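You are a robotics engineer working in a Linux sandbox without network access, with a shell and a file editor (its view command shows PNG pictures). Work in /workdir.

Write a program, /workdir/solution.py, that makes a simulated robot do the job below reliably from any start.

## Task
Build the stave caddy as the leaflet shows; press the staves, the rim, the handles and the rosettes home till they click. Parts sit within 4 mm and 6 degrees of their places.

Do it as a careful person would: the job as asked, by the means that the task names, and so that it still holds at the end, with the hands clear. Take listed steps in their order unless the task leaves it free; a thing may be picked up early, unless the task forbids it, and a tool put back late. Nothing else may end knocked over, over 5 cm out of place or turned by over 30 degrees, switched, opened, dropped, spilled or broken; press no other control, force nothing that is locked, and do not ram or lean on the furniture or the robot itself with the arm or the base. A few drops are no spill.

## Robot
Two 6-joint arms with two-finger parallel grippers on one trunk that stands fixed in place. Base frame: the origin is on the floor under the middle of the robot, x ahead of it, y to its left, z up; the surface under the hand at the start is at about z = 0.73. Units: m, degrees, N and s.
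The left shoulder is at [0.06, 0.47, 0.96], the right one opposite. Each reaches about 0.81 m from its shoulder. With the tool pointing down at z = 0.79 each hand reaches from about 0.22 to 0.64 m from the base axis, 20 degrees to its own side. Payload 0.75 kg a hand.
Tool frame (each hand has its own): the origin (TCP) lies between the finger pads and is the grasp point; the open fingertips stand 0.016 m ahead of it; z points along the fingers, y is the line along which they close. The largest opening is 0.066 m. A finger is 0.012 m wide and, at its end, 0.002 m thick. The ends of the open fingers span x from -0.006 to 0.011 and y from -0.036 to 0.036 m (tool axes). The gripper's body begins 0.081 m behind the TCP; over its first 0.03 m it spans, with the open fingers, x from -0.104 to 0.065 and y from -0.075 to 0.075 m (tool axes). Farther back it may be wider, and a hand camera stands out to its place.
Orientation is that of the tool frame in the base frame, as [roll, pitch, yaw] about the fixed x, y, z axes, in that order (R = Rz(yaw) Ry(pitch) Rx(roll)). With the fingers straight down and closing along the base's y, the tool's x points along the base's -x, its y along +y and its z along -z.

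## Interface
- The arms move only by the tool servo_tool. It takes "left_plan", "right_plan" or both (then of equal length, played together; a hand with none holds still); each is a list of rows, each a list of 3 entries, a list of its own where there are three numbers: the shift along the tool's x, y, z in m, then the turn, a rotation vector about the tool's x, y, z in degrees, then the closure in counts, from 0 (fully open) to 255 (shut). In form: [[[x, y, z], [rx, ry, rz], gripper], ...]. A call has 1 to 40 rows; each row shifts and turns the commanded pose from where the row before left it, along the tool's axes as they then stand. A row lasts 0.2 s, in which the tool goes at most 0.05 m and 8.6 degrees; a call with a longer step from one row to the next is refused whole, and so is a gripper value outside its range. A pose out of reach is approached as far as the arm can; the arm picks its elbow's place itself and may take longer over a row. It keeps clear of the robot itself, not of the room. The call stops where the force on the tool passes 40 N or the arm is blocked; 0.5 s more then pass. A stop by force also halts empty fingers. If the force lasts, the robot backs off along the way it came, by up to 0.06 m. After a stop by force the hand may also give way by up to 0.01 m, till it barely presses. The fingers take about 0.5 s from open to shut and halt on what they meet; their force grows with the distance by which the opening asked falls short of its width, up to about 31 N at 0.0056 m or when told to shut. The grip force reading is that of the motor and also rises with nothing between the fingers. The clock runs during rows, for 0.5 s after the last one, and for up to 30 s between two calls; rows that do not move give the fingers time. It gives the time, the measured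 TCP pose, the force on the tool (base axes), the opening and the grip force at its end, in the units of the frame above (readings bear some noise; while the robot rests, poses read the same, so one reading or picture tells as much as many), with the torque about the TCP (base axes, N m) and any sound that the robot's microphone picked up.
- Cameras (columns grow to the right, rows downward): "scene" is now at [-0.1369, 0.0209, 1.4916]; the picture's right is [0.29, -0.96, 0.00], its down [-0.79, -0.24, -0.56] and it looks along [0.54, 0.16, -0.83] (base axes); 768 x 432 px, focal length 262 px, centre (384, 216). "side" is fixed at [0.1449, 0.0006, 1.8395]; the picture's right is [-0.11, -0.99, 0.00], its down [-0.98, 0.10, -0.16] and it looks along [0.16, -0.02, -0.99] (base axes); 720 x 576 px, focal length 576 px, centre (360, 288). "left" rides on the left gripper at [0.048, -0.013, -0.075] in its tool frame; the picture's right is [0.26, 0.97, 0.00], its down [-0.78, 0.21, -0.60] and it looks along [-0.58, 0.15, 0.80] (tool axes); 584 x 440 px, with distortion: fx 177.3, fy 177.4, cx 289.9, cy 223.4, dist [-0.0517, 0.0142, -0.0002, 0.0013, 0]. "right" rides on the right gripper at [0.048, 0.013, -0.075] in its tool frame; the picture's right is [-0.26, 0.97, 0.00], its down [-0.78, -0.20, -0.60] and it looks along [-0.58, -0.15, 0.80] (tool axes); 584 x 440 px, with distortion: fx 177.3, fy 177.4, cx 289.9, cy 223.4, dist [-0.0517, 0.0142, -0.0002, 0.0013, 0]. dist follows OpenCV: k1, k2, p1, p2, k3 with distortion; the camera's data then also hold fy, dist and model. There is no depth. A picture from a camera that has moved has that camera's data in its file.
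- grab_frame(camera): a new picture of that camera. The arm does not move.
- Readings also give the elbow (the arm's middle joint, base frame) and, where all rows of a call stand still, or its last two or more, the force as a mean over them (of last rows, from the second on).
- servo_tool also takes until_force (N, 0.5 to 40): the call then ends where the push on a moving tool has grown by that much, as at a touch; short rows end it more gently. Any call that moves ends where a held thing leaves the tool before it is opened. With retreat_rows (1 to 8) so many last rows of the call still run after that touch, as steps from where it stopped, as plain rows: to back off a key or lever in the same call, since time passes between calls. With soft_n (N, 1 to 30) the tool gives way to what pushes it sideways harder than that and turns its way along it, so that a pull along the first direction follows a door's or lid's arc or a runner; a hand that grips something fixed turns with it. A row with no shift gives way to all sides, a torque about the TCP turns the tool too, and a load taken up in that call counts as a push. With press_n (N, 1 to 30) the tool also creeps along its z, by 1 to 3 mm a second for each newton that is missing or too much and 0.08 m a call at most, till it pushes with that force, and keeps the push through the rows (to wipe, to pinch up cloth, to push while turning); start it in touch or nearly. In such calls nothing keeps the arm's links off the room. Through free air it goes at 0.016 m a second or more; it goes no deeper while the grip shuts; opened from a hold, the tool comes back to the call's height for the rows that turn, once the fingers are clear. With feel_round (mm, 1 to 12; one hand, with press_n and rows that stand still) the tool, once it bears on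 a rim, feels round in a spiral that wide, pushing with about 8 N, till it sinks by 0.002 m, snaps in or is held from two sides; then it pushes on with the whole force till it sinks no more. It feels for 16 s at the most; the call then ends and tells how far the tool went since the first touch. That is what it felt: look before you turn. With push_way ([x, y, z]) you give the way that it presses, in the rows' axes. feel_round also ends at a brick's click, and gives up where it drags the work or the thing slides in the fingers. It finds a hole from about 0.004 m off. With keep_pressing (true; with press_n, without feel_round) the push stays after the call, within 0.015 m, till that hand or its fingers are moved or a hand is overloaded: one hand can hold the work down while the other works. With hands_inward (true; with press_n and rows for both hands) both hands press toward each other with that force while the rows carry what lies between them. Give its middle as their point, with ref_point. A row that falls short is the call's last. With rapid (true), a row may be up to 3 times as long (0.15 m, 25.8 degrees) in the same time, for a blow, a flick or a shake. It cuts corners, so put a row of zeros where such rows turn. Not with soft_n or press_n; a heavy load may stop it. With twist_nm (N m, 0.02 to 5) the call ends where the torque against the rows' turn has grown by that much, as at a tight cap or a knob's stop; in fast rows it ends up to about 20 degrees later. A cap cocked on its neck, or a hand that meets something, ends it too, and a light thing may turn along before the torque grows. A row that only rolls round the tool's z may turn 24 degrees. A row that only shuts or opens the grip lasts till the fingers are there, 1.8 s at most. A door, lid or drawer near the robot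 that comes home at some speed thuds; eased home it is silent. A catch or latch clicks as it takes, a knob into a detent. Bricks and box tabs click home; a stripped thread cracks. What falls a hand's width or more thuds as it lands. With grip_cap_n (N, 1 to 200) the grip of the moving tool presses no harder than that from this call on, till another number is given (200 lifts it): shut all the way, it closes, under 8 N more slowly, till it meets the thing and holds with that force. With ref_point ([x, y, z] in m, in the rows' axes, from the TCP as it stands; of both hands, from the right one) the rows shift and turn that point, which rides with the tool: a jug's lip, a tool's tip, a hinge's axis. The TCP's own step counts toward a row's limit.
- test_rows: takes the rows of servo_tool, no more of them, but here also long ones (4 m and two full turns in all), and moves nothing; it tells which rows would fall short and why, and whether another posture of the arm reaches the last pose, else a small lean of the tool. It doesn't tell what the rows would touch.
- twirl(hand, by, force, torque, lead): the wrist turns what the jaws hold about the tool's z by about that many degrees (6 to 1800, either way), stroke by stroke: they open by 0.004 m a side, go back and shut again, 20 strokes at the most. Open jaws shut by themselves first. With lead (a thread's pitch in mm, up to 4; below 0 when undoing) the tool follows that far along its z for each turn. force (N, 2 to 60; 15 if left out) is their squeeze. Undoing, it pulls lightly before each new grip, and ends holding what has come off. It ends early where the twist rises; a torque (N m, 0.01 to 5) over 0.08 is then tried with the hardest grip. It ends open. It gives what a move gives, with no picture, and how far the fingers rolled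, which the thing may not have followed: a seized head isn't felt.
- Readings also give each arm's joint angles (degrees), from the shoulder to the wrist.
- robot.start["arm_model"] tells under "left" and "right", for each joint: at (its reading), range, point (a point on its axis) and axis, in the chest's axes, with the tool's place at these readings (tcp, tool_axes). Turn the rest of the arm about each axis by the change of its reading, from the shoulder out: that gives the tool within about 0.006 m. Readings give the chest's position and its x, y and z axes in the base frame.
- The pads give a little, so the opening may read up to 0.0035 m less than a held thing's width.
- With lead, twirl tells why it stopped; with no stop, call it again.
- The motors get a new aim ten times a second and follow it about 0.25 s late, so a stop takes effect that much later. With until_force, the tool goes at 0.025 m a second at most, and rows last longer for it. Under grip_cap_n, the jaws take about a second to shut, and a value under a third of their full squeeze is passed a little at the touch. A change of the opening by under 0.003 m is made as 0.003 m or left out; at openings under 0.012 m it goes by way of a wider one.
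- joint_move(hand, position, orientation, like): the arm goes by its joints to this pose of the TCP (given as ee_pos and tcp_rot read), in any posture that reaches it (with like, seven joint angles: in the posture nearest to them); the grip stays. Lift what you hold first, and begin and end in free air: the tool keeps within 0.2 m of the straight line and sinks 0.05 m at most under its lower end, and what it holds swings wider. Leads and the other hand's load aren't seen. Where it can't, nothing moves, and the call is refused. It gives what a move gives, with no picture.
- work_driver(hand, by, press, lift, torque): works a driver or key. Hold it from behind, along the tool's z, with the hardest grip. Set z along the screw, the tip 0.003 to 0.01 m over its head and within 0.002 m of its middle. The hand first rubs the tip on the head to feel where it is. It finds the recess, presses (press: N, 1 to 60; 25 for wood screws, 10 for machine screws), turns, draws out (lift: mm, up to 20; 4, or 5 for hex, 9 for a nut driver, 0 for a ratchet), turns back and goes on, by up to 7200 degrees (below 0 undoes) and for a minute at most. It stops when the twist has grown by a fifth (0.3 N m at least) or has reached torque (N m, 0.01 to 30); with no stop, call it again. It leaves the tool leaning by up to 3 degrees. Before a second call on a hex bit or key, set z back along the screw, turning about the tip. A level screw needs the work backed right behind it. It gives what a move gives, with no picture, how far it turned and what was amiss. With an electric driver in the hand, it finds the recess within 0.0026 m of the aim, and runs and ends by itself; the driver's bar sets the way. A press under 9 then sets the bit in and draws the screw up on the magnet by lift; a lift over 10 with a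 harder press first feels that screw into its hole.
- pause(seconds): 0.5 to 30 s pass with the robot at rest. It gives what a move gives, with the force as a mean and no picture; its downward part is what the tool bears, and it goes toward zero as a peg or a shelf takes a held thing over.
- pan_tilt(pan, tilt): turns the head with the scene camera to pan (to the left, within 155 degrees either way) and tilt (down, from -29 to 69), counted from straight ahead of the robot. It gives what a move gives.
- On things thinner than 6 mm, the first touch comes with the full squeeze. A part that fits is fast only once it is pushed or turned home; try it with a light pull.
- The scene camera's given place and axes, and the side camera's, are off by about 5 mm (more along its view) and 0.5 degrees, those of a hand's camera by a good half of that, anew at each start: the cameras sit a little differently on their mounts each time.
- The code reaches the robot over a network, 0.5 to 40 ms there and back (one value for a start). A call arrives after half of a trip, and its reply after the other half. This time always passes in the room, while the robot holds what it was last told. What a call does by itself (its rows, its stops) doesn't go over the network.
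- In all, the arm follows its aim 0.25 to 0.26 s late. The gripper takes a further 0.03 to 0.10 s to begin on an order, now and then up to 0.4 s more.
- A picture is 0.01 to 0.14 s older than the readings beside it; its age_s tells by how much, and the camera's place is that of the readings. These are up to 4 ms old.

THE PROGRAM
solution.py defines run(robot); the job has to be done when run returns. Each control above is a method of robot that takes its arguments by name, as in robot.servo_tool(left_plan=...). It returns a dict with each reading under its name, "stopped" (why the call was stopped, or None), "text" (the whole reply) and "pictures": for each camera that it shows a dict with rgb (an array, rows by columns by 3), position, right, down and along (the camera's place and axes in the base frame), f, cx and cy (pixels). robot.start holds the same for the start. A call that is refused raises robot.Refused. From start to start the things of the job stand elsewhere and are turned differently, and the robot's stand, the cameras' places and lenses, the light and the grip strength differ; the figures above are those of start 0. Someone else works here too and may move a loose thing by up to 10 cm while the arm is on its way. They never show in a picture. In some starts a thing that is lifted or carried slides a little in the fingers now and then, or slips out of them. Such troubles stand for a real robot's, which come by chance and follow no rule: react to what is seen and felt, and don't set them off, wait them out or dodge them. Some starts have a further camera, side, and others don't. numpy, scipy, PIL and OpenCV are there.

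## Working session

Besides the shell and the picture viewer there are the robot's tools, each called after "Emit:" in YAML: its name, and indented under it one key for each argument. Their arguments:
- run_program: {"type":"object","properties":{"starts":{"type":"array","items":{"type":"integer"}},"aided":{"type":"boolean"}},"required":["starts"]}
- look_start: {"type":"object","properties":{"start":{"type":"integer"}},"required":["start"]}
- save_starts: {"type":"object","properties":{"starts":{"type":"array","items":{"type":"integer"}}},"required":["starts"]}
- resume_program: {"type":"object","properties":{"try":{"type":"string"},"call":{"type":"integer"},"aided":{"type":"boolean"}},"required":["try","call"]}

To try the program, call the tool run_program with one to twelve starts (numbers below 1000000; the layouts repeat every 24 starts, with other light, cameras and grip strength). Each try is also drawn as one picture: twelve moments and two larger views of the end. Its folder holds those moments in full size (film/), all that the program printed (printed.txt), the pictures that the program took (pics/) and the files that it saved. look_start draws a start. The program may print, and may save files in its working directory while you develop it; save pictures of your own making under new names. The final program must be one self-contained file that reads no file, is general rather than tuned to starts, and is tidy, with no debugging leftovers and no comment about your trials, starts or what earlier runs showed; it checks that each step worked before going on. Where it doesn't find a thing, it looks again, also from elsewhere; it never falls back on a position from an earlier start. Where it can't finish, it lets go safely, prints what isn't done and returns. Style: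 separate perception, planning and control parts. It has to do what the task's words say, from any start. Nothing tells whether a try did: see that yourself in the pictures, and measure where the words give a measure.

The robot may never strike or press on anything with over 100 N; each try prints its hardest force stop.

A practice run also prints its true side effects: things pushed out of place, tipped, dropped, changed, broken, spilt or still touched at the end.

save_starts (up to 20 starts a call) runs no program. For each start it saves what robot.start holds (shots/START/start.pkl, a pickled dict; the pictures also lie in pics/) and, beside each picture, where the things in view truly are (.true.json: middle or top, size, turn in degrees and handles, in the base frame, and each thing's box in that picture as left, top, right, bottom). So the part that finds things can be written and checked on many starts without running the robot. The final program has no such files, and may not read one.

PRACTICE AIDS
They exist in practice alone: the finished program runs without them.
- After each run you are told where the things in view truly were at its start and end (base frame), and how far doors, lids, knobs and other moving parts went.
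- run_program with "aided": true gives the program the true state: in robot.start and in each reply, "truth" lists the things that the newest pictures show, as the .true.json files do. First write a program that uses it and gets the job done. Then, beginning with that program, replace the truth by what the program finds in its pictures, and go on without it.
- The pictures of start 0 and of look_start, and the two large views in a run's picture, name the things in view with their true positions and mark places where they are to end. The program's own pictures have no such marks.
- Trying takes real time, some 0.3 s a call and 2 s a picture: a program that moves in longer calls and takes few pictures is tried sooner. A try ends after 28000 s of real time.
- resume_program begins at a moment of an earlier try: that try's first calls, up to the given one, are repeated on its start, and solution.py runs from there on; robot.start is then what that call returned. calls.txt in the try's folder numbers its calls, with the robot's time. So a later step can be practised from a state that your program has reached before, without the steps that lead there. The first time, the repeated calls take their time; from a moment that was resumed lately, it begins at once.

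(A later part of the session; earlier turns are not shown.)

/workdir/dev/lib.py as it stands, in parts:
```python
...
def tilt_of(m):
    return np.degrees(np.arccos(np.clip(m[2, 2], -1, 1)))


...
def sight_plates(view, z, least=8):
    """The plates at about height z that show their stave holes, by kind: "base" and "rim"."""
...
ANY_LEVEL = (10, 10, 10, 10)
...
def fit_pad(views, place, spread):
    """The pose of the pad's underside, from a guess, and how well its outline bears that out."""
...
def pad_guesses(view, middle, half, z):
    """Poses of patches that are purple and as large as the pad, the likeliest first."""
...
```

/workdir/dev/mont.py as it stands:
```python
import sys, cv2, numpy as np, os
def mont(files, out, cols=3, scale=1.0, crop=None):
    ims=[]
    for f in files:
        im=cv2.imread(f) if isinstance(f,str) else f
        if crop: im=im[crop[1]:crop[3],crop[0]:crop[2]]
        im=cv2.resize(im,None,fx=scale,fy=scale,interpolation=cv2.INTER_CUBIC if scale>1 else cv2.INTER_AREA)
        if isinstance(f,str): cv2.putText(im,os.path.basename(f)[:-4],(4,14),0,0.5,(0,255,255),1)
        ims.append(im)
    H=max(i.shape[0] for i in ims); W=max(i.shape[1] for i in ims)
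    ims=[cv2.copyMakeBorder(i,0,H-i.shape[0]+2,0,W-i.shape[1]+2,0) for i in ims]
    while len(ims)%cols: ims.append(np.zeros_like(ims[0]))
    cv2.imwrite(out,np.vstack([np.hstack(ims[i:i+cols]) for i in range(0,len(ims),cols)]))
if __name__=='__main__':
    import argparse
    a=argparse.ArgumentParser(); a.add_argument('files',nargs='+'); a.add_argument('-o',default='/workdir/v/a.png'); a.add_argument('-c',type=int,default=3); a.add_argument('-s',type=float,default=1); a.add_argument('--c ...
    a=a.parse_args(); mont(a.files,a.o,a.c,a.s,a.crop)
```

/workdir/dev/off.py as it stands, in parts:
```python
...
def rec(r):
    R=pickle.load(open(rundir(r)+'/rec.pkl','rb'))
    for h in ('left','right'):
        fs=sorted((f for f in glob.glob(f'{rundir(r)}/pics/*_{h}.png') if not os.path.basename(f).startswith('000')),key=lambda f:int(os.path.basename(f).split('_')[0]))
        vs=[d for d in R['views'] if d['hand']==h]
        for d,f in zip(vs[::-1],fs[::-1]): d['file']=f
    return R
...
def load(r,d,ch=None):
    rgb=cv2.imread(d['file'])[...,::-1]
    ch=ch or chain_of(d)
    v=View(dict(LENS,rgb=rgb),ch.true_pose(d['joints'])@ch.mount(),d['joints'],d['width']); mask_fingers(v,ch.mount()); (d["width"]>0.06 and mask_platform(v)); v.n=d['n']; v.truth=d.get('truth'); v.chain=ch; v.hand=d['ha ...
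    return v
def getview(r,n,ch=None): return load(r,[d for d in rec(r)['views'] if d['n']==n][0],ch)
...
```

View /workdir/v/a.png

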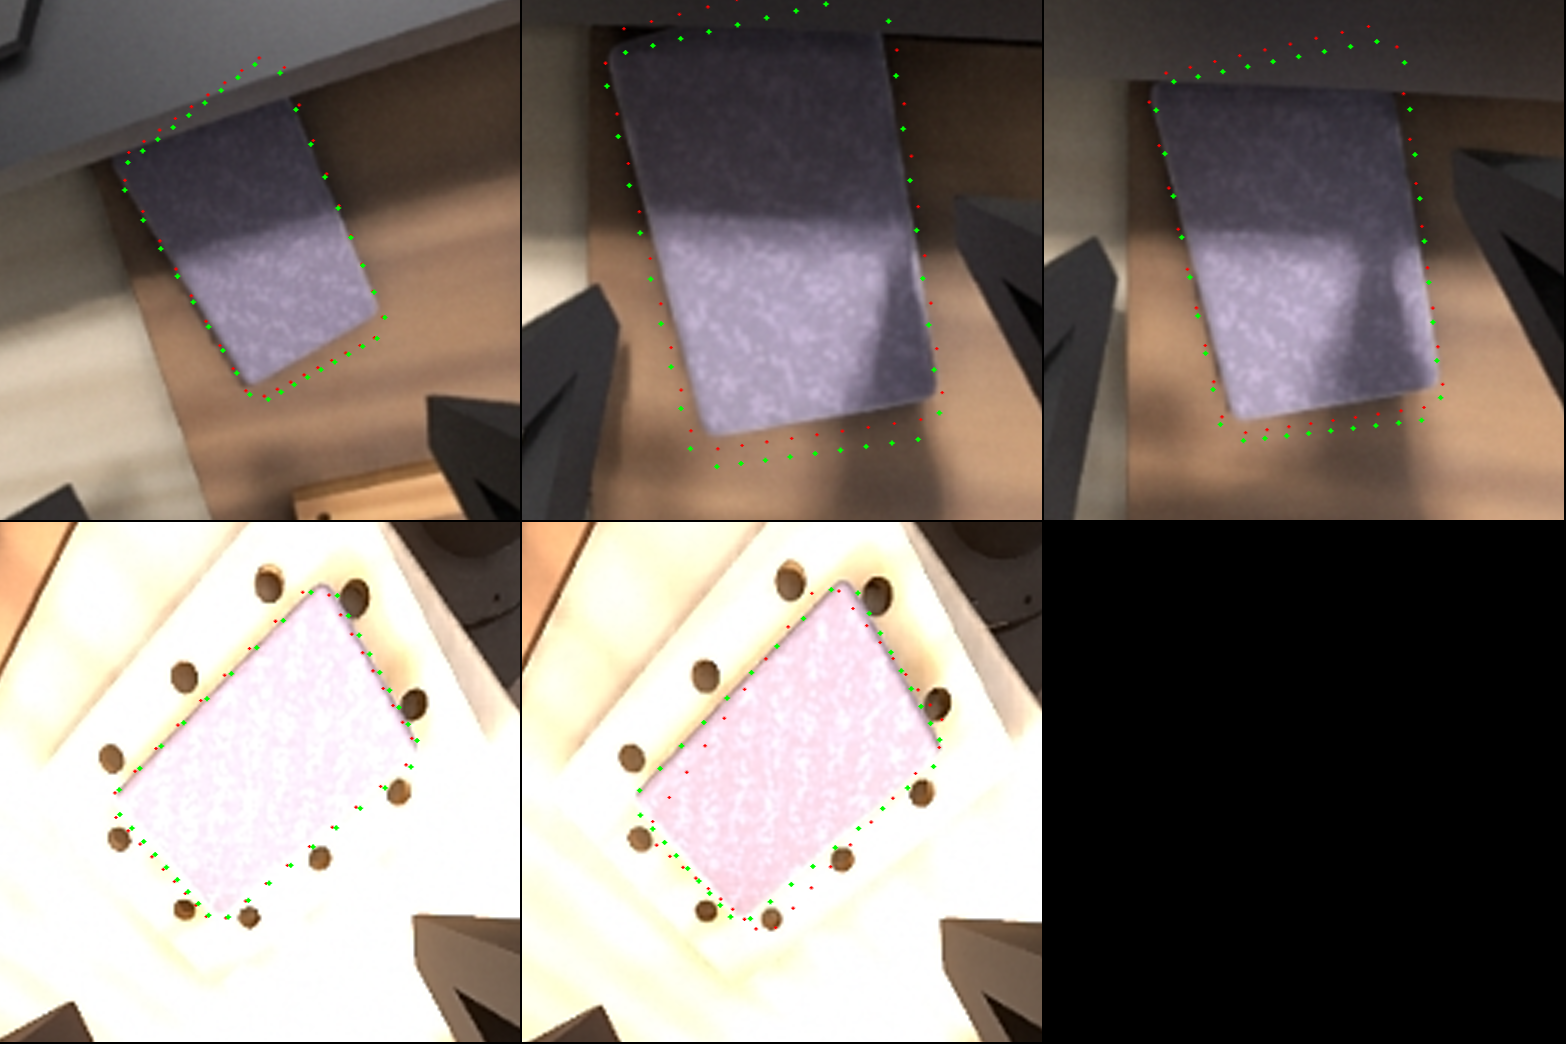

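```bash
cd /workdir/dev && cat > q10.py <<'EOF'
from off import *
for n in (74,76,78,85,87,89,96,98,100):
    v=getview('064_start59',n); res=[]
    for z in (748,738,728,718):
        for g in pad_guesses(v,(0.22,-0.4),0.08,z/1000)[:1]:
            x,k=fit_pad([v],g,ANY_LEVEL); res.append((x[:3,3]*1000).round().tolist()+[round(float(k),2)])
    print(n,(v.eye*1000).round(),v.joints.round(),res)
for d in rec('064_start59')['views'][:40]:
    if d['hand']=='right' and d['n']<74:
        v=load('064_start59',d); s=sight_plates(v,0.75)
        print(d['n'],v.joints.round(),{k:((p.plate[:3,3]*1000).round(1),round(float(tilt_of(p.plate)),1)) for k,p in s.items()})
EOF
./py q10.py | cut -c1-230
```

```text
74 [ 243. -401.  957.] [ 24. -12. 138.   1.  57. -31.] [[229.0, -395.0, 738.0, 0.58], [223.0, -397.0, 739.0, 1.0], [223.0, -397.0, 738.0, 1.0], [223.0, -397.0, 739.0, 1.0]]
76 [ 200. -398.  957.] [ 18. -21. 146.   1.  58.  17.] [[227.0, -398.0, 737.0, 0.56], [231.0, -397.0, 736.0, 0.27], [232.0, -397.0, 739.0, 0.56], [221.0, -400.0, 737.0, 1.0]]
78 [ 219. -389.  864.] [ 21.  15. 138.   4.  53.   0.] [[214.0, -395.0, 749.0, 0.69], [237.0, -394.0, 732.0, 0.46], [221.0, -399.0, 732.0, 0.92], [225.0, -383.0, 711.0, 0.3]]
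85 [ 203. -409.  941.] [ 20. -17. 147.   1.  53.  -5.] [[220.0, -400.0, 737.0, 0.62], [222.0, -399.0, 736.0, 0.95], [222.0, -399.0, 736.0, 0.95], [222.0, -399.0, 736.0, 0.95]]
87 [ 199. -398.  955.] [ 18. -21. 146.   1.  57.  18.] [[225.0, -398.0, 738.0, 0.49], [227.0, -399.0, 721.0, 0.08], [232.0, -396.0, 736.0, 0.56], [221.0, -400.0, 736.0, 0.96]]
89 [ 204. -395.  879.] [ 21.  10. 141.   4.  55.   0.] [[219.0, -394.0, 751.0, 0.32], [227.0, -397.0, 732.0, 0.6], [221.0, -399.0, 732.0, 0.99], [203.0, -394.0, 767.0, 0.82]]
96 [ 213. -391.  956.] [ 18. -16. 142.   1.  60.  23.] [[228.0, -398.0, 736.0, 0.54], [230.0, -398.0, 737.0, 0.56], [220.0, -400.0, 736.0, 1.0], [220.0, -400.0, 736.0, 1.0]]
98 [ 212. -392.  956.] [ 19. -16. 142.   1.  60.  19.] [[226.0, -398.0, 737.0, 0.42], [231.0, -397.0, 736.0, 0.48], [229.0, -397.0, 737.0, 0.56], [221.0, -400.0, 738.0, 1.0]]
100 [ 203. -396.  879.] [ 21.  10. 142.   4.  55.   1.] [[216.0, -395.0, 751.0, 0.33], [228.0, -397.0, 733.0, 0.6], [234.0, -395.0, 733.0, 0.52], [206.0, -396.0, 760.0, 0.73]]
21 [55. 39. 50.  0. 87. -1.] {'base': (array([352.1, -30.9, 752.5]), 3.0)}
23 [55. 46. 50.  0. 84. -1.] {'base': (array([355.2, -28.5, 753.3]), 2.8)}
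25 [53. 30. 80.  1. 60. 41.] {'base': (array([355.4, -27.3, 750.5]), 3.0)}
27 [ 69.  37.  72. -25.  68.  19.] {'base': (array([359.4, -32.3, 750.9]), 3.1)}
29 [ 57.  33.  75.  -1.  62. -44.] {'base': (array([357.2, -29.6, 750.2]), 2.5)}
31 [ 39.  36.  70.  25.  72. -22.] {'base': (array([353. , -24.6, 755.2]), 2.6)}
33 [ 54.   9. 118.   5.  18.  -6.] {'base': (array([358.3, -30. , 742.5]), 2.8)}
35 [ 55.  46.  40.  -0.  94. -20.] {'base': (array([353.2, -30.9, 753.4]), 2.7)}
37 [41.  8. 97.  1. 78. -4.] {}
39 [ 45.  -7. 115.   2.  75.  24.] {'rim': (array([ 234.2, -227.1,  743. ]), 1.6)}
41 [ 52.   3. 119.   1.  61.  -4.] {'rim': (array([ 235. , -224.8,  744.4]), 0.6), 'base': (array([363.5, -17.3, 744.4]), 0.6)}
43 [ 49.  -3. 129.   2.  51.  37.] {}
45 [ 68.  32.  83. -13.  95.  19.] {'base': (array([365.4, -21. , 749.9]), 0.8), 'rim': (array([ 237. , -228.3,  748.5]), 0.8)}
47 [ 56.  -6. 132.   1.  48. -44.] {'rim': (array([ 234.1, -221.4,  744.3]), 0.5)}
49 [ 22.   1. 112.   2.  54.  19.] {}
51 [ 26.   2. 111.   1.  55. -27.] {}
53 [ 56.  53.  37.   1.  92. -32.] {'base': (array([364.4, -12.8, 748.1]), 0.0)}
70 [58. 40. 60.  1. 82. 25.] {'base': (array([311.2, -21.9, 747.9]), 0.6)}
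72 [59. 41. 58.  1. 83. -3.] {'base': (array([311.2, -20.3, 748. ]), 0.2)}
```

```bash
cd /workdir/dev; ls; wc -l src/*; cat src/43_pad.py
```

```text
an2.py
an3.py
an4.py
an5.py
an6.py
an7.py
an8.py
an9.py
b1.pkl
b1.py
b2.pkl
b2.py
b3.py
b4.pkl
b4.py
b4.txt
b5.py
b6.py
b7.py
build.sh
cal1.pkl
cal1.py
cal2.py
cal3.pkl
cal3.py
cal4.py
ch_006_start0.pkl
ch_006_start3.pkl
ckname.py
devlog.py
e1.py
e10.py
e11.py
e12.py
e13.py
e14.py
e15.py
e16.py
e2.py
e20.py
e21.py
e22.py
e23.py
e24.py
e3.py
e30.py
e4.py
e5.py
e6.py
e7.py
e8.py
e9.py
ed.py
fing.pkl
fing.py
fing2.py
geo.py
h1.py
h10.py
h11.py
h2.py
h3.py
h4.py
h5.py
h6.py
h7.py
h8.py
h9.py
hb.pkl
hb.py
k1.py
lib.py
m1.py
m2.py
m3.py
m4.py
m5.py
m6.py
m7.py
mont.py
mres.sh
multi.py
off.py
p1.py
p2.py
p3.py
pd.py
pd2.py
plot.py
py
q.py
q1.py
q10.py
q2.py
q3.py
q4.pkl
q4.py
q5.py
q6.py
q7.py
q8.py
q9.py
r1.py
r2.pkl
r2.py
r3.py
r39.py
r39b.py
r39c.py
r39d.py
r39e.py
r39f.py
r39g.py
r39h.py
r4.py
r5.py
res.sh
ro1.py
ro2.py
ro3.py
ro4.py
ro5.py
ro6.py
ro7.py
ro8.py
ro9.py
rp.py
rp2.py
s1.pkl
s1.py
s2.py
s3.py
s4.py
src
src_046
src_060
src_064
t.py
t1.py
t2.py
t3.py
t4.py
t5.py
t6.py
t7.py
t8.py
t9.npy
t9.py
tb.py
views.py
vp.py
x2.py
x3.py
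x4.py
x5.py
x6.py
x7.py
x8.py
x_base.py
   121 src/00_head.py
    61 src/05_kit.py
    80 src/10_robot.py
   198 src/20_view.py
   105 src/30_holes.py
    39 src/35_calib.py
   196 src/40_edges.py
    23 src/41_table.py
    83 src/42_staves.py
    47 src/43_pad.py
   162 src/44_bands.py
    51 src/46_rim.py
   146 src/47_handle.py
    36 src/48_caddy.py
    87 src/49_fallen.py
   236 src/50_control.py
   291 src/60_plan.py
   325 src/70_job.py
   538 src/80_steps.py
   192 src/82_top.py
    16 src/90_run.py
  3033 total


PAD_CORE = box_sides(*np.subtract(PAD_HALF, PAD_ROUNDING), 3 * MM, 9)


def blueness(view):
    if "blue" not in view.cache:
        view.cache["blue"] = 150 * np.log((view.rgb[..., 2] + 15) / (view.rgb[..., 1] + 15))
    return view.cache["blue"]


def fit_pad(views, place, spread):
    """The pose of the pad's underside, from a guess, and how well its outline bears that out."""
    def outline(change, eye):
        pad = moved(place, change)
        points, normals = apply(pad, PAD_CORE[0]), PAD_CORE[1] @ pad[:3, :3].T
        far = ((eye - points) * normals).sum(1) < 0
        points[:, 2] += np.where(far, PAD_THICKNESS - PAD_ROUNDING, PAD_ROUNDING)
        tangents = np.cross(UP, normals)
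        return points + PAD_ROUNDING * unit(np.cross(tangents, eye - points)), tangents

    change, marks = fit_outline(views, outline, spread, layer=blueness, reaches=(6, 3, 2))
    return moved(place, change), support(marks)


def pad_guesses(view, middle, half, z):
    """Poses of patches that are purple and as large as the pad, the likeliest first."""
    chart = Chart(middle, half, z + 0.7 * PAD_THICKNESS, 2 * MM)
    shown = view.shows(chart.points)
    if not shown.any():
        return []
    layer = chart.of(view, blueness(view))
    layer = shown * np.clip(layer - np.median(layer[shown]), -15, 70)

    def paint(x, y):
        beyond = box_distance(x, y, *PAD_HALF)
        inside, around = beyond < 0, (beyond > 4 * MM) & (beyond < 16 * MM)
        return inside / inside.sum() - around / around.sum()

    found = chart.matches(layer, paint, 0.07, np.arange(0, 180, 5), 3, 0.05)
    return [flat_pose(x, y, z, yaw) for x, y, yaw, score in found if score > 12]


def find_pads(view, middle, half, z, spread=(10, 10, 10)):
    """Poses at which the view seems to show the pad lying at height z, the likeliest first."""
    fits = [fit_pad([view], guess, spread) for guess in pad_guesses(view, middle, half, z)]
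    return [place for place, backing in sorted(fits, key=lambda fit: -fit[1]) if backing > 0.6]
```

```bash
cd /workdir/dev; cat src/80_steps.py
```

```text
# ======================================================================================
# The job: its steps
# ======================================================================================

TCP = np.zeros(3)
TRIES = 10
BAND_PLAY = 0.7 * MM
TRIAL_SHIFTS = [(-0.4, 0), (-0.4, 0), (-1.9, 0), (1.1, 0), (-0.4, 1.5), (-0.4, -1.5)]


class Job(Scout):
    @property
    def clicks(self):
        return self.left.clicks + self.right.clicks

    @property
    def clicked(self):
        """Whether a click has been heard since the present part was taken."""
        return self.clicks > self.earlier_clicks

    def persist(self, arm, take, put, sits):
        """Takes a part and puts it in its place, again and again until it sits there."""
        self.misses, self.earlier_clicks = 0, self.clicks
        for self.tries in range(TRIES):
            try:
                if not arm.holds:
                    take(arm)
                    self.earlier_clicks = self.clicks
                put(arm)
            except Trouble as trouble:
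                note("TROUBLE", trouble)
                self.back_off(arm)
            if not arm.holds and sits(arm):
                return
        raise Trouble("it does not come to sit right")

    def back_off(self, arm):
        """Takes the hand straight up, with empty fingers a little apart."""
        arm.relax()
        if not arm.holds:
            arm.grip(min(arm.width + 8 * MM, OPEN))
        arm.rise(max(self.crossing(arm) - arm.target[2, 3], 0), stride=0.02)

    def push_home(self, arm, tool, point, depth, opening):
        """Pushes the load into its holes, from a pose at their mouths, and lets go once it has sunk by depth.

        It is not pressed where the hand has landed wide; after each miss it is aimed a little differently.
        """
        mouth = apply(tool, point)
        ahead, aside = TRIAL_SHIFTS[self.misses % len(TRIAL_SHIFTS)]
        aim = shifted(tool, spin(2, bearing(mouth - arm.chain.shoulder)) @ (ahead, aside, 0) * MM)
        for _ in range(4):
            arm.settle(shifted(aim, 4.5 * MM * UP), point, within=MM, tries=3)
            before = arm.at(point) - apply(aim, point)
            arm.move(shifted(aim, -3 * MM * UP), stride=0.003, free=False)
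            miss = arm.at(point) - apply(aim, point)
            note("land", before / MM, miss / MM)
            if miss[2] < -0.7 * MM or np.linalg.norm(miss[:2]) < 1.4 * MM:
                break
            arm.move(shifted(aim, 8 * MM * UP), stride=0.004, free=False)
        for followed, deeper in ((1.5 * MM, 1.2 * depth), (0.8 * depth, 2.2 * depth)):
            if not self.clicked and arm.at(point)[2] < mouth[2] - followed:
                arm.move(shifted(aim, -deeper * UP), stride=0.003, free=False)
        if not self.clicked:
            arm.press(aim, point, 16, mouth[2] - 0.018, mouth[2] - depth)
        note("try", ahead, aside, before / MM, miss / MM, (arm.at(point) - mouth) / MM, arm.force)
        if not self.clicked and arm.at(point)[2] > mouth[2] - depth:
            self.misses += 1
            arm.move(shifted(aim, 0.012 * UP), stride=0.004, free=False)
            if not self.rimmed or self.spot_caddy(arm.past_load(arm.look())):
                raise Trouble("it has missed its hole")
            # The caddy has come along, so the pin is in its hole after all.
            note("STUCK")
            arm.move(shifted(aim, -2 * MM * UP), stride=0.003, free=False)
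        arm.grip(opening)

    def tap_home(self, arm, point, place, blocks, give):
        """Sets the shut fingertips on a point, draws it over its place and presses; returns whether it bore them."""
        tool, tip = tapping_pose(arm.chain, point, blocks)
        arm.travel(shifted(tool, 6 * MM * UP), max(tool[2, 3] + 0.02, arm.target[2, 3]), 0)
        arm.settle(shifted(tool, 4 * MM * UP), tip, within=MM)
        arm.move(shifted(tool, -3 * MM * UP), stride=0.003, free=False)
        arm.bear(tool, tip, 5)
        if not self.clicked:
            arm.press(shifted(tool, place - point), tip, 31, point[2] - give)
        bore = arm.at(tip)[2] > point[2] - give
        arm.rise(0.025)
        return bore

    # The base

    def centre_base(self):
        """Hauls the base to where both arms reach it well."""
        points, room = sight_room([view for _, view in self.table_views], self.places["base"])
        spot, far, self.clearing = work_spot(points, room, self.places["base"])
        note("spot", spot[:2, 3], far[:2, 3])
        arm = self.right
        for _ in range(8):
            self.seek_caddy(arm)
            base = self.places["base"]
            turn = wrap(yaw_of(spot) - yaw_of(base), 180)
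            way, detour = (np.linalg.norm((end - base)[:2, 3]) for end in (spot, far))
            note("base", base[:2, 3], yaw_of(base))
            if way < 0.015 and abs(turn) < 18:
                break
            end, way = (far, detour) if abs(turn) > 20 + way / 0.0015 and way < detour else (spot, way)
            end = flat_pose(*end[:3, 3], yaw_of(base) + np.sign(turn) * min(abs(turn), 10 + way / 0.0015))
            other = self.left if arm is self.right else self.right
            if plan_haul(other.chain, base, end)[0] > plan_haul(arm.chain, base, end)[0] + 0.1:
                self.park(arm)
                arm = other
                continue
            try:
                self.haul(arm, base, end)
            except Trouble as trouble:
                note("TROUBLE", trouble)
            arm.relax()
            arm.rise(0.04)
            arm.closure = 0
        self.park(self.left)

    def haul(self, arm, start, end):
        merit, grip, width = plan_haul(arm.chain, start, end)
        note("haul", arm.name, width, merit, tilt_of(grip))
        corner = lowest_corner(30)
        arm.travel(shifted(start @ grip, 6 * MM * UP), 0.85, width)
        arm.settle(shifted(start @ grip, 6 * MM * UP), corner, within=1.2 * MM)
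        arm.move(shifted(start @ grip, -3 * MM * UP), stride=0.004, free=False)
        arm.bear(start @ grip, corner, 8)
        depth = arm.at(corner)[2]
        note("depth", (depth - BASE_TOP) / MM)
        if depth < BASE_TOP - 0.011:
            raise Trouble("the fingertips have missed the base")
        distance, angle = gap(start, end)
        count = int(max(distance / 0.018, angle / 8)) + 1
        for share in np.r_[np.arange(1, count + 1) / count, 1]:
            arm.bear(blend(start, end, share) @ grip, corner, 8)
            self.places["base"] = levelled(arm.tool @ inverse(grip), BASE_TOP)
            if arm.at(corner)[2] > depth + 3.5 * MM:
                raise Trouble("the fingertips have come out of the holes")

    # The pad

    def lay_pad(self):
        self.seek_caddy(self.right)
        self.pad_drift = np.zeros(3)
        self.persist(self.right, self.take_pad, self.put_pad, self.pad_sits)

    def take_pad(self, arm):
        pad = self.seek_pad()
        blocks = self.tray_blocks() + [Block(self.places["rim"], BASE_HALF, self.places["rim"][2, 3])]
        easy, grip, pad, _ = best_transfer(arm.chain, pad_grips(), OPEN, (either_way(pad), blocks, 0.06),
                                           (either_way(self.places["base"]), [], 0.06))
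        note("pad grip", pad[:3, 3] / MM, easy, 180 - tilt_of(grip), grip[:3, 3] / MM)
        if easy < 0:
            self.places["pad"] = roomier_place(arm.chain, pad, blocks)
            self.slide_pad(arm, pad, self.places["pad"], blocks)
            raise Trouble("the pad had no room for the hand")
        arm.travel(shifted(pad @ grip, 0.045 * UP), SAFE_HEIGHT, OPEN)
        pads = find_pads(arm.look(), pad[:2, 3], 0.08, pad[2, 3])
        if not pads or gap(turned_like(pads[0], pad), pad)[0] > 0.015:
            raise Trouble("the pad is no longer where it was")
        pad = turned_like(pads[0], pad)
        arm.move(shifted(pad @ grip, 0.018 * UP))
        arm.settle(shifted(pad @ grip, 0.018 * UP))
        arm.move(pad @ grip, stride=0.008)
        held = inverse(pad) @ arm.tool
        arm.grip(0.052)
        note("pad width", arm.width, (held - grip)[:3, 3] / MM)
        if not arm.holds:
            raise Trouble("the pad is not in the fingers")
        arm.load, arm.load_bodies = inverse(shifted(grip, (held - grip)[:3, 3] * [1, 0, 1])), [PAD_BODY]
        arm.taken_at = pad @ grip
        arm.rise(0.02)

    def slide_pad(self, arm, pad, end, blocks):
        """Sets both fingertips on the pad and slides it to another pose."""
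        grip, width, lean = plan_slide(arm.chain, pad, end, blocks)
        note("slide", (end - pad)[:3, 3] / MM, wrap(yaw_of(end) - yaw_of(pad)), lean, width, yaw_of(pad @ grip), clearance(pad @ grip, width, blocks))
        arm.travel(shifted(pad @ grip, 0.11 * UP), self.floor, width)
        arm.move(shifted(pad @ grip, 8 * MM * UP), stride=0.02)
        arm.move(shifted(pad @ grip, -2 * MM * UP), stride=0.003, free=False)
        for share in np.linspace(0, 1, 6):
            arm.bear(blend(pad, end, share) @ grip, lowest_corner(lean), 6)
        self.back_off(arm)

    def put_pad(self, arm):
        self.seek_caddy(arm)
        base = shifted(self.places["base"], -self.pad_drift)
        tool = easiest(arm.chain, [place @ inverse(arm.load) for place in either_way(base)], arm.width)
        arm.travel(shifted(tool, 5 * MM * UP), BASE_TOP + 0.06)
        arm.settle(shifted(tool, 5 * MM * UP))
        arm.move(shifted(tool, -0.5 * MM * UP), stride=0.003, free=False)
        arm.grip(OPEN)
        arm.rise(0.03)

    def pad_sits(self, arm):
        """Whether the pad lies in the middle of the base; a small miss is allowed for in the next try."""
        pad, base = self.sight_laid_pad(arm), self.places["base"]
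        if pad is None:
            return False
        self.places["pad"] = pad
        distance, angle = gap(pad, base)
        if distance < 5 * MM:
            self.pad_drift += 0.6 * (pad - base)[:3, 3]
        return max(distance / MM, angle) < 2 + 0.25 * self.tries

    def mind_pad(self, arm):
        """Slides the pad back to the middle of the base if it has been jogged."""
        for _ in range(4):
            pad, base = self.sight_laid_pad(arm), self.places["base"]
            if pad is None:
                continue
            distance, angle = gap(pad, base)
            if distance < 3 * MM and angle < 4.5:
                return
            end = pose(blend(pad, base, 1.4)[:3, 3], blend(pad, base, 2 * (angle > 4))[:3, :3])
            with contextlib.suppress(Trouble):
                self.slide_pad(arm, pad, end, self.stave_blocks())
        if pad is None:
            raise Trouble("the pad is no longer on the base")

    # The staves

    def set_staves(self):
        for self.slot in np.flatnonzero(self.racked):
            self.hole = self.free_holes()[-1]
            self.persist(self.right, self.take_stave, self.put_stave, self.stave_sits)
            self.racked[self.slot] = False
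            self.mind_pad(self.right)
            checkpoint(self, "stave")

    def free_holes(self):
        """The base's empty holes, beginning with the one nearest to the right shoulder."""
        distances = np.linalg.norm(apply(self.places["base"], STAVE_HOLES) - self.right.chain.shoulder, axis=1)
        return [hole for hole in distances.argsort() if not self.standing[hole]]

    def stave_top(self):
        return apply(self.places["base"], STAVE_HOLES[self.hole] + (STAVE_TOP - BASE_TOP) * UP)

    def take_stave(self, arm):
        """Takes the next stave from the rack, to which it may yet slip back, or from where it has fallen."""
        if not self.racked[self.slot]:
            return self.gather_stave(arm)
        foot = apply(self.places["rack"], RACK_PLACES[self.slot])
        easy, (pick, _) = stave_grip(arm.chain, [(foot + STAVE_LENGTH * UP, 0.026, self.tray_blocks(without=self.slot), 0.11),
                                                 (self.stave_top(), 0.02, self.stave_blocks(), 0.11)])
        note("stave", self.slot, "hole", self.hole, easy, 180 - tilt_of(pick))
        arm.travel(shifted(pick, 0.035 * UP), self.floor, 0.04)
        view = arm.look()
        rack, backing, each = fit_rack(view, self.places["rack"], self.racked)
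        seen = apply(rack, RACK_PLACES[self.slot])
        note("racked", (seen - foot) / MM, backing, each[self.slot])
        if backing < 0.35:
            self.seek_rack()
            raise Trouble("the stave rack is no longer where it was")
        self.places["rack"], self.racked[self.slot] = rack, False
        if self.tries and fit_rack(view, rack, self.racked)[2][self.slot] > 0.88:
            return self.gather_stave(arm)
        self.close_on(arm, pose(seen), shifted(pick, -foot), 0.026, 0.012, [STAVE_BODY])
        self.racked[self.slot] = True
        arm.rise(0.025)

    def gather_stave(self, arm):
        """Takes a fallen stave by its top; one on the base, or one that is hard to get at, is laid down elsewhere instead."""
        stave = self.seek_stave()
        on_base = Block(self.places["base"], BASE_HALF, 1).distance(apply(stave, STAVE_AXIS)).min() < 0
        if not on_base:
            self.mind_pad(arm)
        self.hole = self.free_holes()[0]
        foot, blocks = self.stave_top() - STAVE_LENGTH * UP, self.low_blocks() + [surroundings(stave)]
        ends = [flat_pose(*foot, bearing(foot - arm.chain.shoulder) + turn) @ inverse(FROM_FOOT) for turn in range(-60, 61, 10)]
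        easy, grip, stave, _ = best_transfer(arm.chain, end_grips(), 0.02, (either_way(stave), blocks, 0.1), (ends, self.stave_blocks(), 0.11))
        note("gather", on_base, easy, 180 - tilt_of(grip), self.hole)
        if on_base or easy < 0.1:
            self.move_stave(stave, blocks)
            raise Trouble("the stave had to be laid elsewhere")
        self.pick_stave(arm, stave, grip)

    def move_stave(self, stave, blocks):
        """Lays a stave on the right tray or, if the left hand gets at it better, in the clearing behind the base."""
        plans = []
        for arm, spots, price in (self.right, self.spare_spots(), 0), (self.left, [self.clearing], 0.3):
            beds = [way for bed in stave_beds(self.right.chain, spots, self.low_blocks()) for way in either_way(bed)]
            easy, grip, _, bed = best_transfer(arm.chain, cross_grips(), 0.018, ([stave], blocks, 0.1), (beds, self.low_blocks(), 0.06))
            note("move stave", arm.name, easy, grip[:3, 3] / MM, 180 - tilt_of(grip), bed[:3, 3] / MM, yaw_of(bed))
            plans.append((min(easy, 0.5) - price, arm, grip, bed))
        merit, arm, grip, bed = max(plans, key=lambda plan: plan[0])
        if merit < -0.5:
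            self.mistaken.append(stave)
            raise Trouble("the stave lies out of the hands' reach")
        if arm is self.left:
            self.park(self.right)
        try:
            self.pick_stave(arm, stave, grip)
            self.set_down(arm, bed @ FROM_FOOT @ inverse(arm.load))
            self.places["stave"] = bed
        finally:
            self.back_off(arm)
            self.park(self.left)

    def pick_stave(self, arm, stave, grip):
        """Takes a lying stave. If the fingers shut over it, it may lie against an edge, and is scraped towards the base."""
        self.places["stave"] = stave
        arm.travel(shifted(stave @ grip, 0.025 * UP), self.floor, 0.04)
        seen, likeness = fit_lying_stave([self.past_upright(arm.look())], stave, [0], range(-8, 9, 2))
        note("lying again", apply(inverse(stave), seen[:3, 3]) / MM, gap(seen, stave)[1], likeness)
        if likeness < 0.1:
            self.mistaken.append(stave)
            raise Trouble("the stave is no longer where it was")
        self.reach_for(arm, seen, grip, 0.018, 0.012 * UP)
        arm.move(shifted(seen @ grip, -7 * MM * UP), stride=0.003, free=False)
        arm.load, arm.load_bodies = inverse(arm.tool) @ seen @ FROM_FOOT, [STAVE_BODY]
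        arm.grip(0)
        note("picked", arm.width, (arm.tool - seen @ grip)[:3, 3] / MM, arm.force)
        if not arm.holds:
            tool = arm.tool
            inward = tool[:3, 1] * np.sign(tool[:3, 1] @ (self.places["base"] - tool)[:3, 3])
            for way in (-7, 5, 14):
                arm.bear(shifted(tool, way * MM * inward), FINGERTIP * UP, 4)
            raise Trouble("the stave is not in the fingers")
        if not 5.7 * MM < arm.width < 12 * MM:
            self.mistaken.append(stave)
            arm.grip(0.03)
            raise Trouble("that was no stave")
        arm.rise(0.04)

    def put_stave(self, arm):
        """Sights the stave and the base together, then pushes it in; a hand that leans far sees the base only from over the hole."""
        rotation = holding_pose(arm.chain, self.stave_top(), arm.load, self.stave_blocks())[:3, :3]
        leaning = rotation[2, 2] > -0.67

        def upright(foot):
            return grip_at(foot, turn_onto(rotation @ arm.load[:3, 2], UP) @ rotation, arm.load[:3, 3])

        def sight(view, close):
            stave, backing = sight_held_stave([view, close], arm.tool, arm.tool @ arm.load)
            note("held", apply(inverse(arm.tool), stave[:3, 3]) / MM - arm.load[:3, 3] / MM, tilt_of(stave), backing)
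            if backing < 0.35:
                raise Trouble("the stave is not to be seen in the fingers")
            arm.load = inverse(arm.tool) @ stave

        if leaning:
            view = self.seek_caddy(arm)
            arm.travel(upright(self.stave_top() + 0.016 * UP), self.crossing(arm))
            sight(view, arm.look())
            arm.move(upright(self.stave_top() + 0.016 * UP), upright(self.stave_top() - 0.072 * UP))
        else:
            arm.travel(upright(apply(self.places["base"], (0, 0, 0.1))), self.crossing(arm))
            view = arm.look()
            self.confirm_caddy(arm, arm.past_load(view))
            arm.travel(upright(apply(self.places["base"], (0, 0, 0.028))), arm.target[2, 3])
        close = arm.look()
        sight(view, close)
        self.confirm_caddy(arm, arm.past_load(close))
        hole, foot = apply(self.places["base"], STAVE_HOLES[self.hole]), arm.load[:3, 3]
        arm.move(upright(hole + 0.028 * UP))
        arm.move(upright(hole + 0.004 * UP))
        self.push_home(arm, upright(hole), foot, 5.5 * MM, 0.02)
        arm.rise(0.035)

    def stave_sits(self, arm):
        """Whether a stave stands in the hole; one that has not clicked yet is pressed home."""
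        firm = 0
        for _ in range(TRIES):
            if self.clicked or firm == 2:
                self.standing[self.hole] = True
                return True
            arm.closure = 0
            view = self.seek_caddy(arm)
            if self.marks[self.hole] > 0.85:
                return False
            _, top, backing = sight_loose_stave(view, self.stave_top() - (STAVE_LENGTH - MM) * UP)
            note("in hole?", (top - self.stave_top()) / MM, backing, self.marks[self.hole])
            if backing < 0.45:
                return False
            firm += self.tap_home(arm, top, self.stave_top(), self.stave_blocks(), 6 * MM)
            note("tapped", self.clicked, firm)
        raise Trouble("a stave cannot be pressed home")

    # The bands

    def slip_on_bands(self):
        self.park(self.right)
        while self.layers < len(BANDS):
            self.colour = BANDS[self.layers]
            self.persist(self.left, self.take_band, self.put_band, self.band_sits)
            self.layers += 1
            checkpoint(self, "band")
        self.park(self.left)

    def band_places(self, depth):
        """The poses of a band whose underside is so far below the staves' tops."""
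        return either_way(levelled(self.places["base"], STAVE_TOP - depth))

    def take_band(self, arm):
        ends = self.band_places(0.012), self.stave_blocks(), 0.05
        if self.caught is not None:
            return self.free_band(arm, *plan_hooking(arm.chain, self.caught, self.stave_blocks(), ends)[1:3])
        easy, grip, band, _ = plan_hooking(arm.chain, self.seek_band(self.colour), self.band_blocks(), ends)
        note("band grip", band[:3, 3] / MM, tilt_of(band), easy, 180 - tilt_of(grip), grip[:3, 3] / MM)
        arm.travel(shifted(band @ grip, 0.07 * UP), SAFE_HEIGHT, 0.04)
        seen, backing = fit_band([arm.look().shrunk(2)], band)
        note("band again", (seen - band)[:3, 3] / MM, backing)
        if backing < 0.4:
            raise Trouble("the band is no longer where it was")
        self.hook(arm, seen, grip)
        self.lift_clear(arm)

    def free_band(self, arm, grip, band):
        """Lifts off a band that has caught on the staves' tops."""
        note("free", band[2, :2], grip[:3, 3] / MM, 180 - tilt_of(grip), ease(arm.chain, band @ grip, 0.022, self.stave_blocks()))
        arm.travel(shifted(band @ grip, 0.04 * band[:3, 2]), SAFE_HEIGHT, 0.022)
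        self.hook(arm, band, grip)
        arm.rise(STAVE_TOP + 0.02 - apply(band, np.vstack(BAND_BODY))[:, 2].min(), stride=0.006)
        arm.taken_at = easiest(arm.chain, [place @ grip for place in either_way(self.places[self.colour])], 0.022)

    def hook(self, arm, band, grip):
        """A grip would squash a band. So the fingers leave its wall some play, and roll until it hangs in them."""
        self.reach_for(arm, shifted(band, 4 * MM * band[:3, 2]), grip, 0.022, 0.018 * band[:3, 2])
        arm.move(band @ grip, stride=0.003, free=False)
        arm.taken_at, miss = band @ grip, apply(inverse(band @ grip), arm.at(TCP))
        note("band reached", miss / MM)
        grip = grip @ pose(miss * [1, 0, 1])
        self.leave_play(arm)
        droop = np.degrees(np.arctan((arm.width - BAND_WALL) / (16 * MM)))
        arm.move(band @ about_wall(droop + 5) @ grip, stride=0.003, free=False)
        arm.hooking, arm.load, arm.load_bodies = arm.closure, inverse(about_wall(droop) @ grip), BAND_BODY

    def leave_play(self, arm):
        """Shuts the fingers on a band's wall, which they do only roughly, until they leave it the right play."""
        width = BAND_WALL + BAND_PLAY
        for _ in range(8):
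            arm.grip(width)
            note("band play", arm.width, width)
            excess = arm.width - BAND_WALL - BAND_PLAY
            if arm.holds:
                break
            if abs(excess) < 0.55 * MM:
                return
            width -= 0.3 * np.clip(excess, -MM, MM)
            arm.grip(0.014)
        arm.grip(0.022)
        raise Trouble("the fingers pinch the band")

    def reach_for(self, arm, part, grip, width, offset):
        """Comes to a part from this offset, with the fingers so far apart; returns the grip that it has got to."""
        tool = arm.taken_at = part @ grip
        arm.closure = closure_for(width)
        arm.move(shifted(tool, offset), stride=0.02)
        arm.settle(shifted(tool, offset), within=1.2 * MM, tries=3)
        arm.move(tool, stride=0.008)
        miss = apply(inverse(tool), arm.at(TCP))
        note("reached", miss / MM)
        if np.linalg.norm(miss) > 7 * MM:
            raise Trouble("the fingers have met something")
        return grip @ pose(miss * [1, 0, 1])

    def close_on(self, arm, part, grip, width, depth, bodies):
        arm.load, arm.load_bodies = inverse(self.reach_for(arm, part, grip, width, depth * UP)), bodies
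        arm.grip(0)
        note("closed", arm.width)
        if not arm.holds:
            raise Trouble("it is not in the fingers")

    def set_down(self, arm, tool):
        """Lets go of the load at this pose of the tool."""
        above = shifted(tool, (max(PLATFORM_EDGE + 0.1 - tool[0, 3], 0), 0, 0.04))
        arm.travel(above, self.crossing(arm))
        arm.move(shifted(tool, 0.02 * UP), shifted(tool, MM * UP), stride=0.008, free=False)
        arm.grip(min(arm.width + 0.016, OPEN))
        arm.rise(0.04)

    def put_back(self, arm):
        self.set_down(arm, arm.taken_at)

    def lift_clear(self, arm):
        """Lifts the load off the tray and, where the robot's platform stands out over it, draws it forward."""
        arm.rise(0.03)
        nearest = apply(arm.tool @ arm.load, np.vstack(arm.load_bodies))[:, 0].min()
        if nearest < PLATFORM_EDGE + 0.015:
            arm.move(shifted(arm.target, (PLATFORM_EDGE + 0.02 - nearest, 0, 0)), stride=0.015)

    def hover(self, arm, places, blocks=()):
        """Holds the load at the easiest of these poses and takes a picture."""
        tool = easiest(arm.chain, [place @ inverse(arm.load) for place in places], arm.width, blocks, 0.02)
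        arm.travel(tool, max(tool[2, 3], self.crossing(arm)))
        return arm.look()

    def confirm_caddy(self, arm, view):
        if not self.spot_caddy(view):
            self.seek_caddy(arm)
            raise Trouble("the base is no longer where it was")

    def put_band(self, arm):
        """Hooks the band's far corner over the staves, draws it back until the near one clears them, and lowers it."""
        views, tools, taken = [], [], arm.load
        near = np.sign(inverse(taken)[:3, 3]) * [1, 1, 0]

        def sight(view):
            views.append(view)
            tools.append(arm.tool)
            arm.load, contrast = sight_held_band(views, tools, taken)
            if contrast < 0.52:
                self.set_down(arm, shifted(arm.taken_at, 0.022 * UP))
                raise Trouble("the band is not to be seen in the fingers")
            self.confirm_caddy(arm, arm.past_load(view))

        def held_at(drawn, up, tilt):
            band = turned_like(self.band_places(0)[0], arm.tool @ arm.load)
            turn = from_rotvec(tilt * np.cross(near, UP) * [1, 0.6, 0])
            return band @ pose((drawn * near + up * UP) * MM, turn) @ inverse(arm.load)

        sight(self.hover(arm, self.band_places(-0.035)))
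        arm.move(held_at(-3, 18, 8))
        sight(arm.look())
        arm.settle(held_at(-3, 13, 8), arm.load[:3, 3], within=0.8 * MM)
        checkpoint(self, "low")
        for stage in [held_at(-3, 0, 8)], [held_at(-1, -1, 8)], [held_at(-1, -6, 4), held_at(-0.5, -13, 1)]:
            arm.move(*stage, stride=0.003, free=False)
            note("stage", apply(inverse(held_at(0, 0, 0) @ arm.load), apply(arm.tool, arm.load[:3, 3])) / MM * (near + UP))
            checkpoint(self, "low")
        arm.grip(0.03)
        arm.rise(0.05)

    def band_sits(self, arm):
        """Whether the band lies level round the staves; one that has caught on them is noted."""
        arm.closure, views = 0, []
        for _ in range(2):
            views.append(self.past_staves(self.seek_caddy(arm)))
            band = sight_placed_band(views, self.places["base"], self.layers)
            sits = band is not None and tilt_of(band) < 4 and band[2, 3] < self.layer_height(0.5)
            self.caught = None if sits else band
            if sits:
                return True
        return False
```

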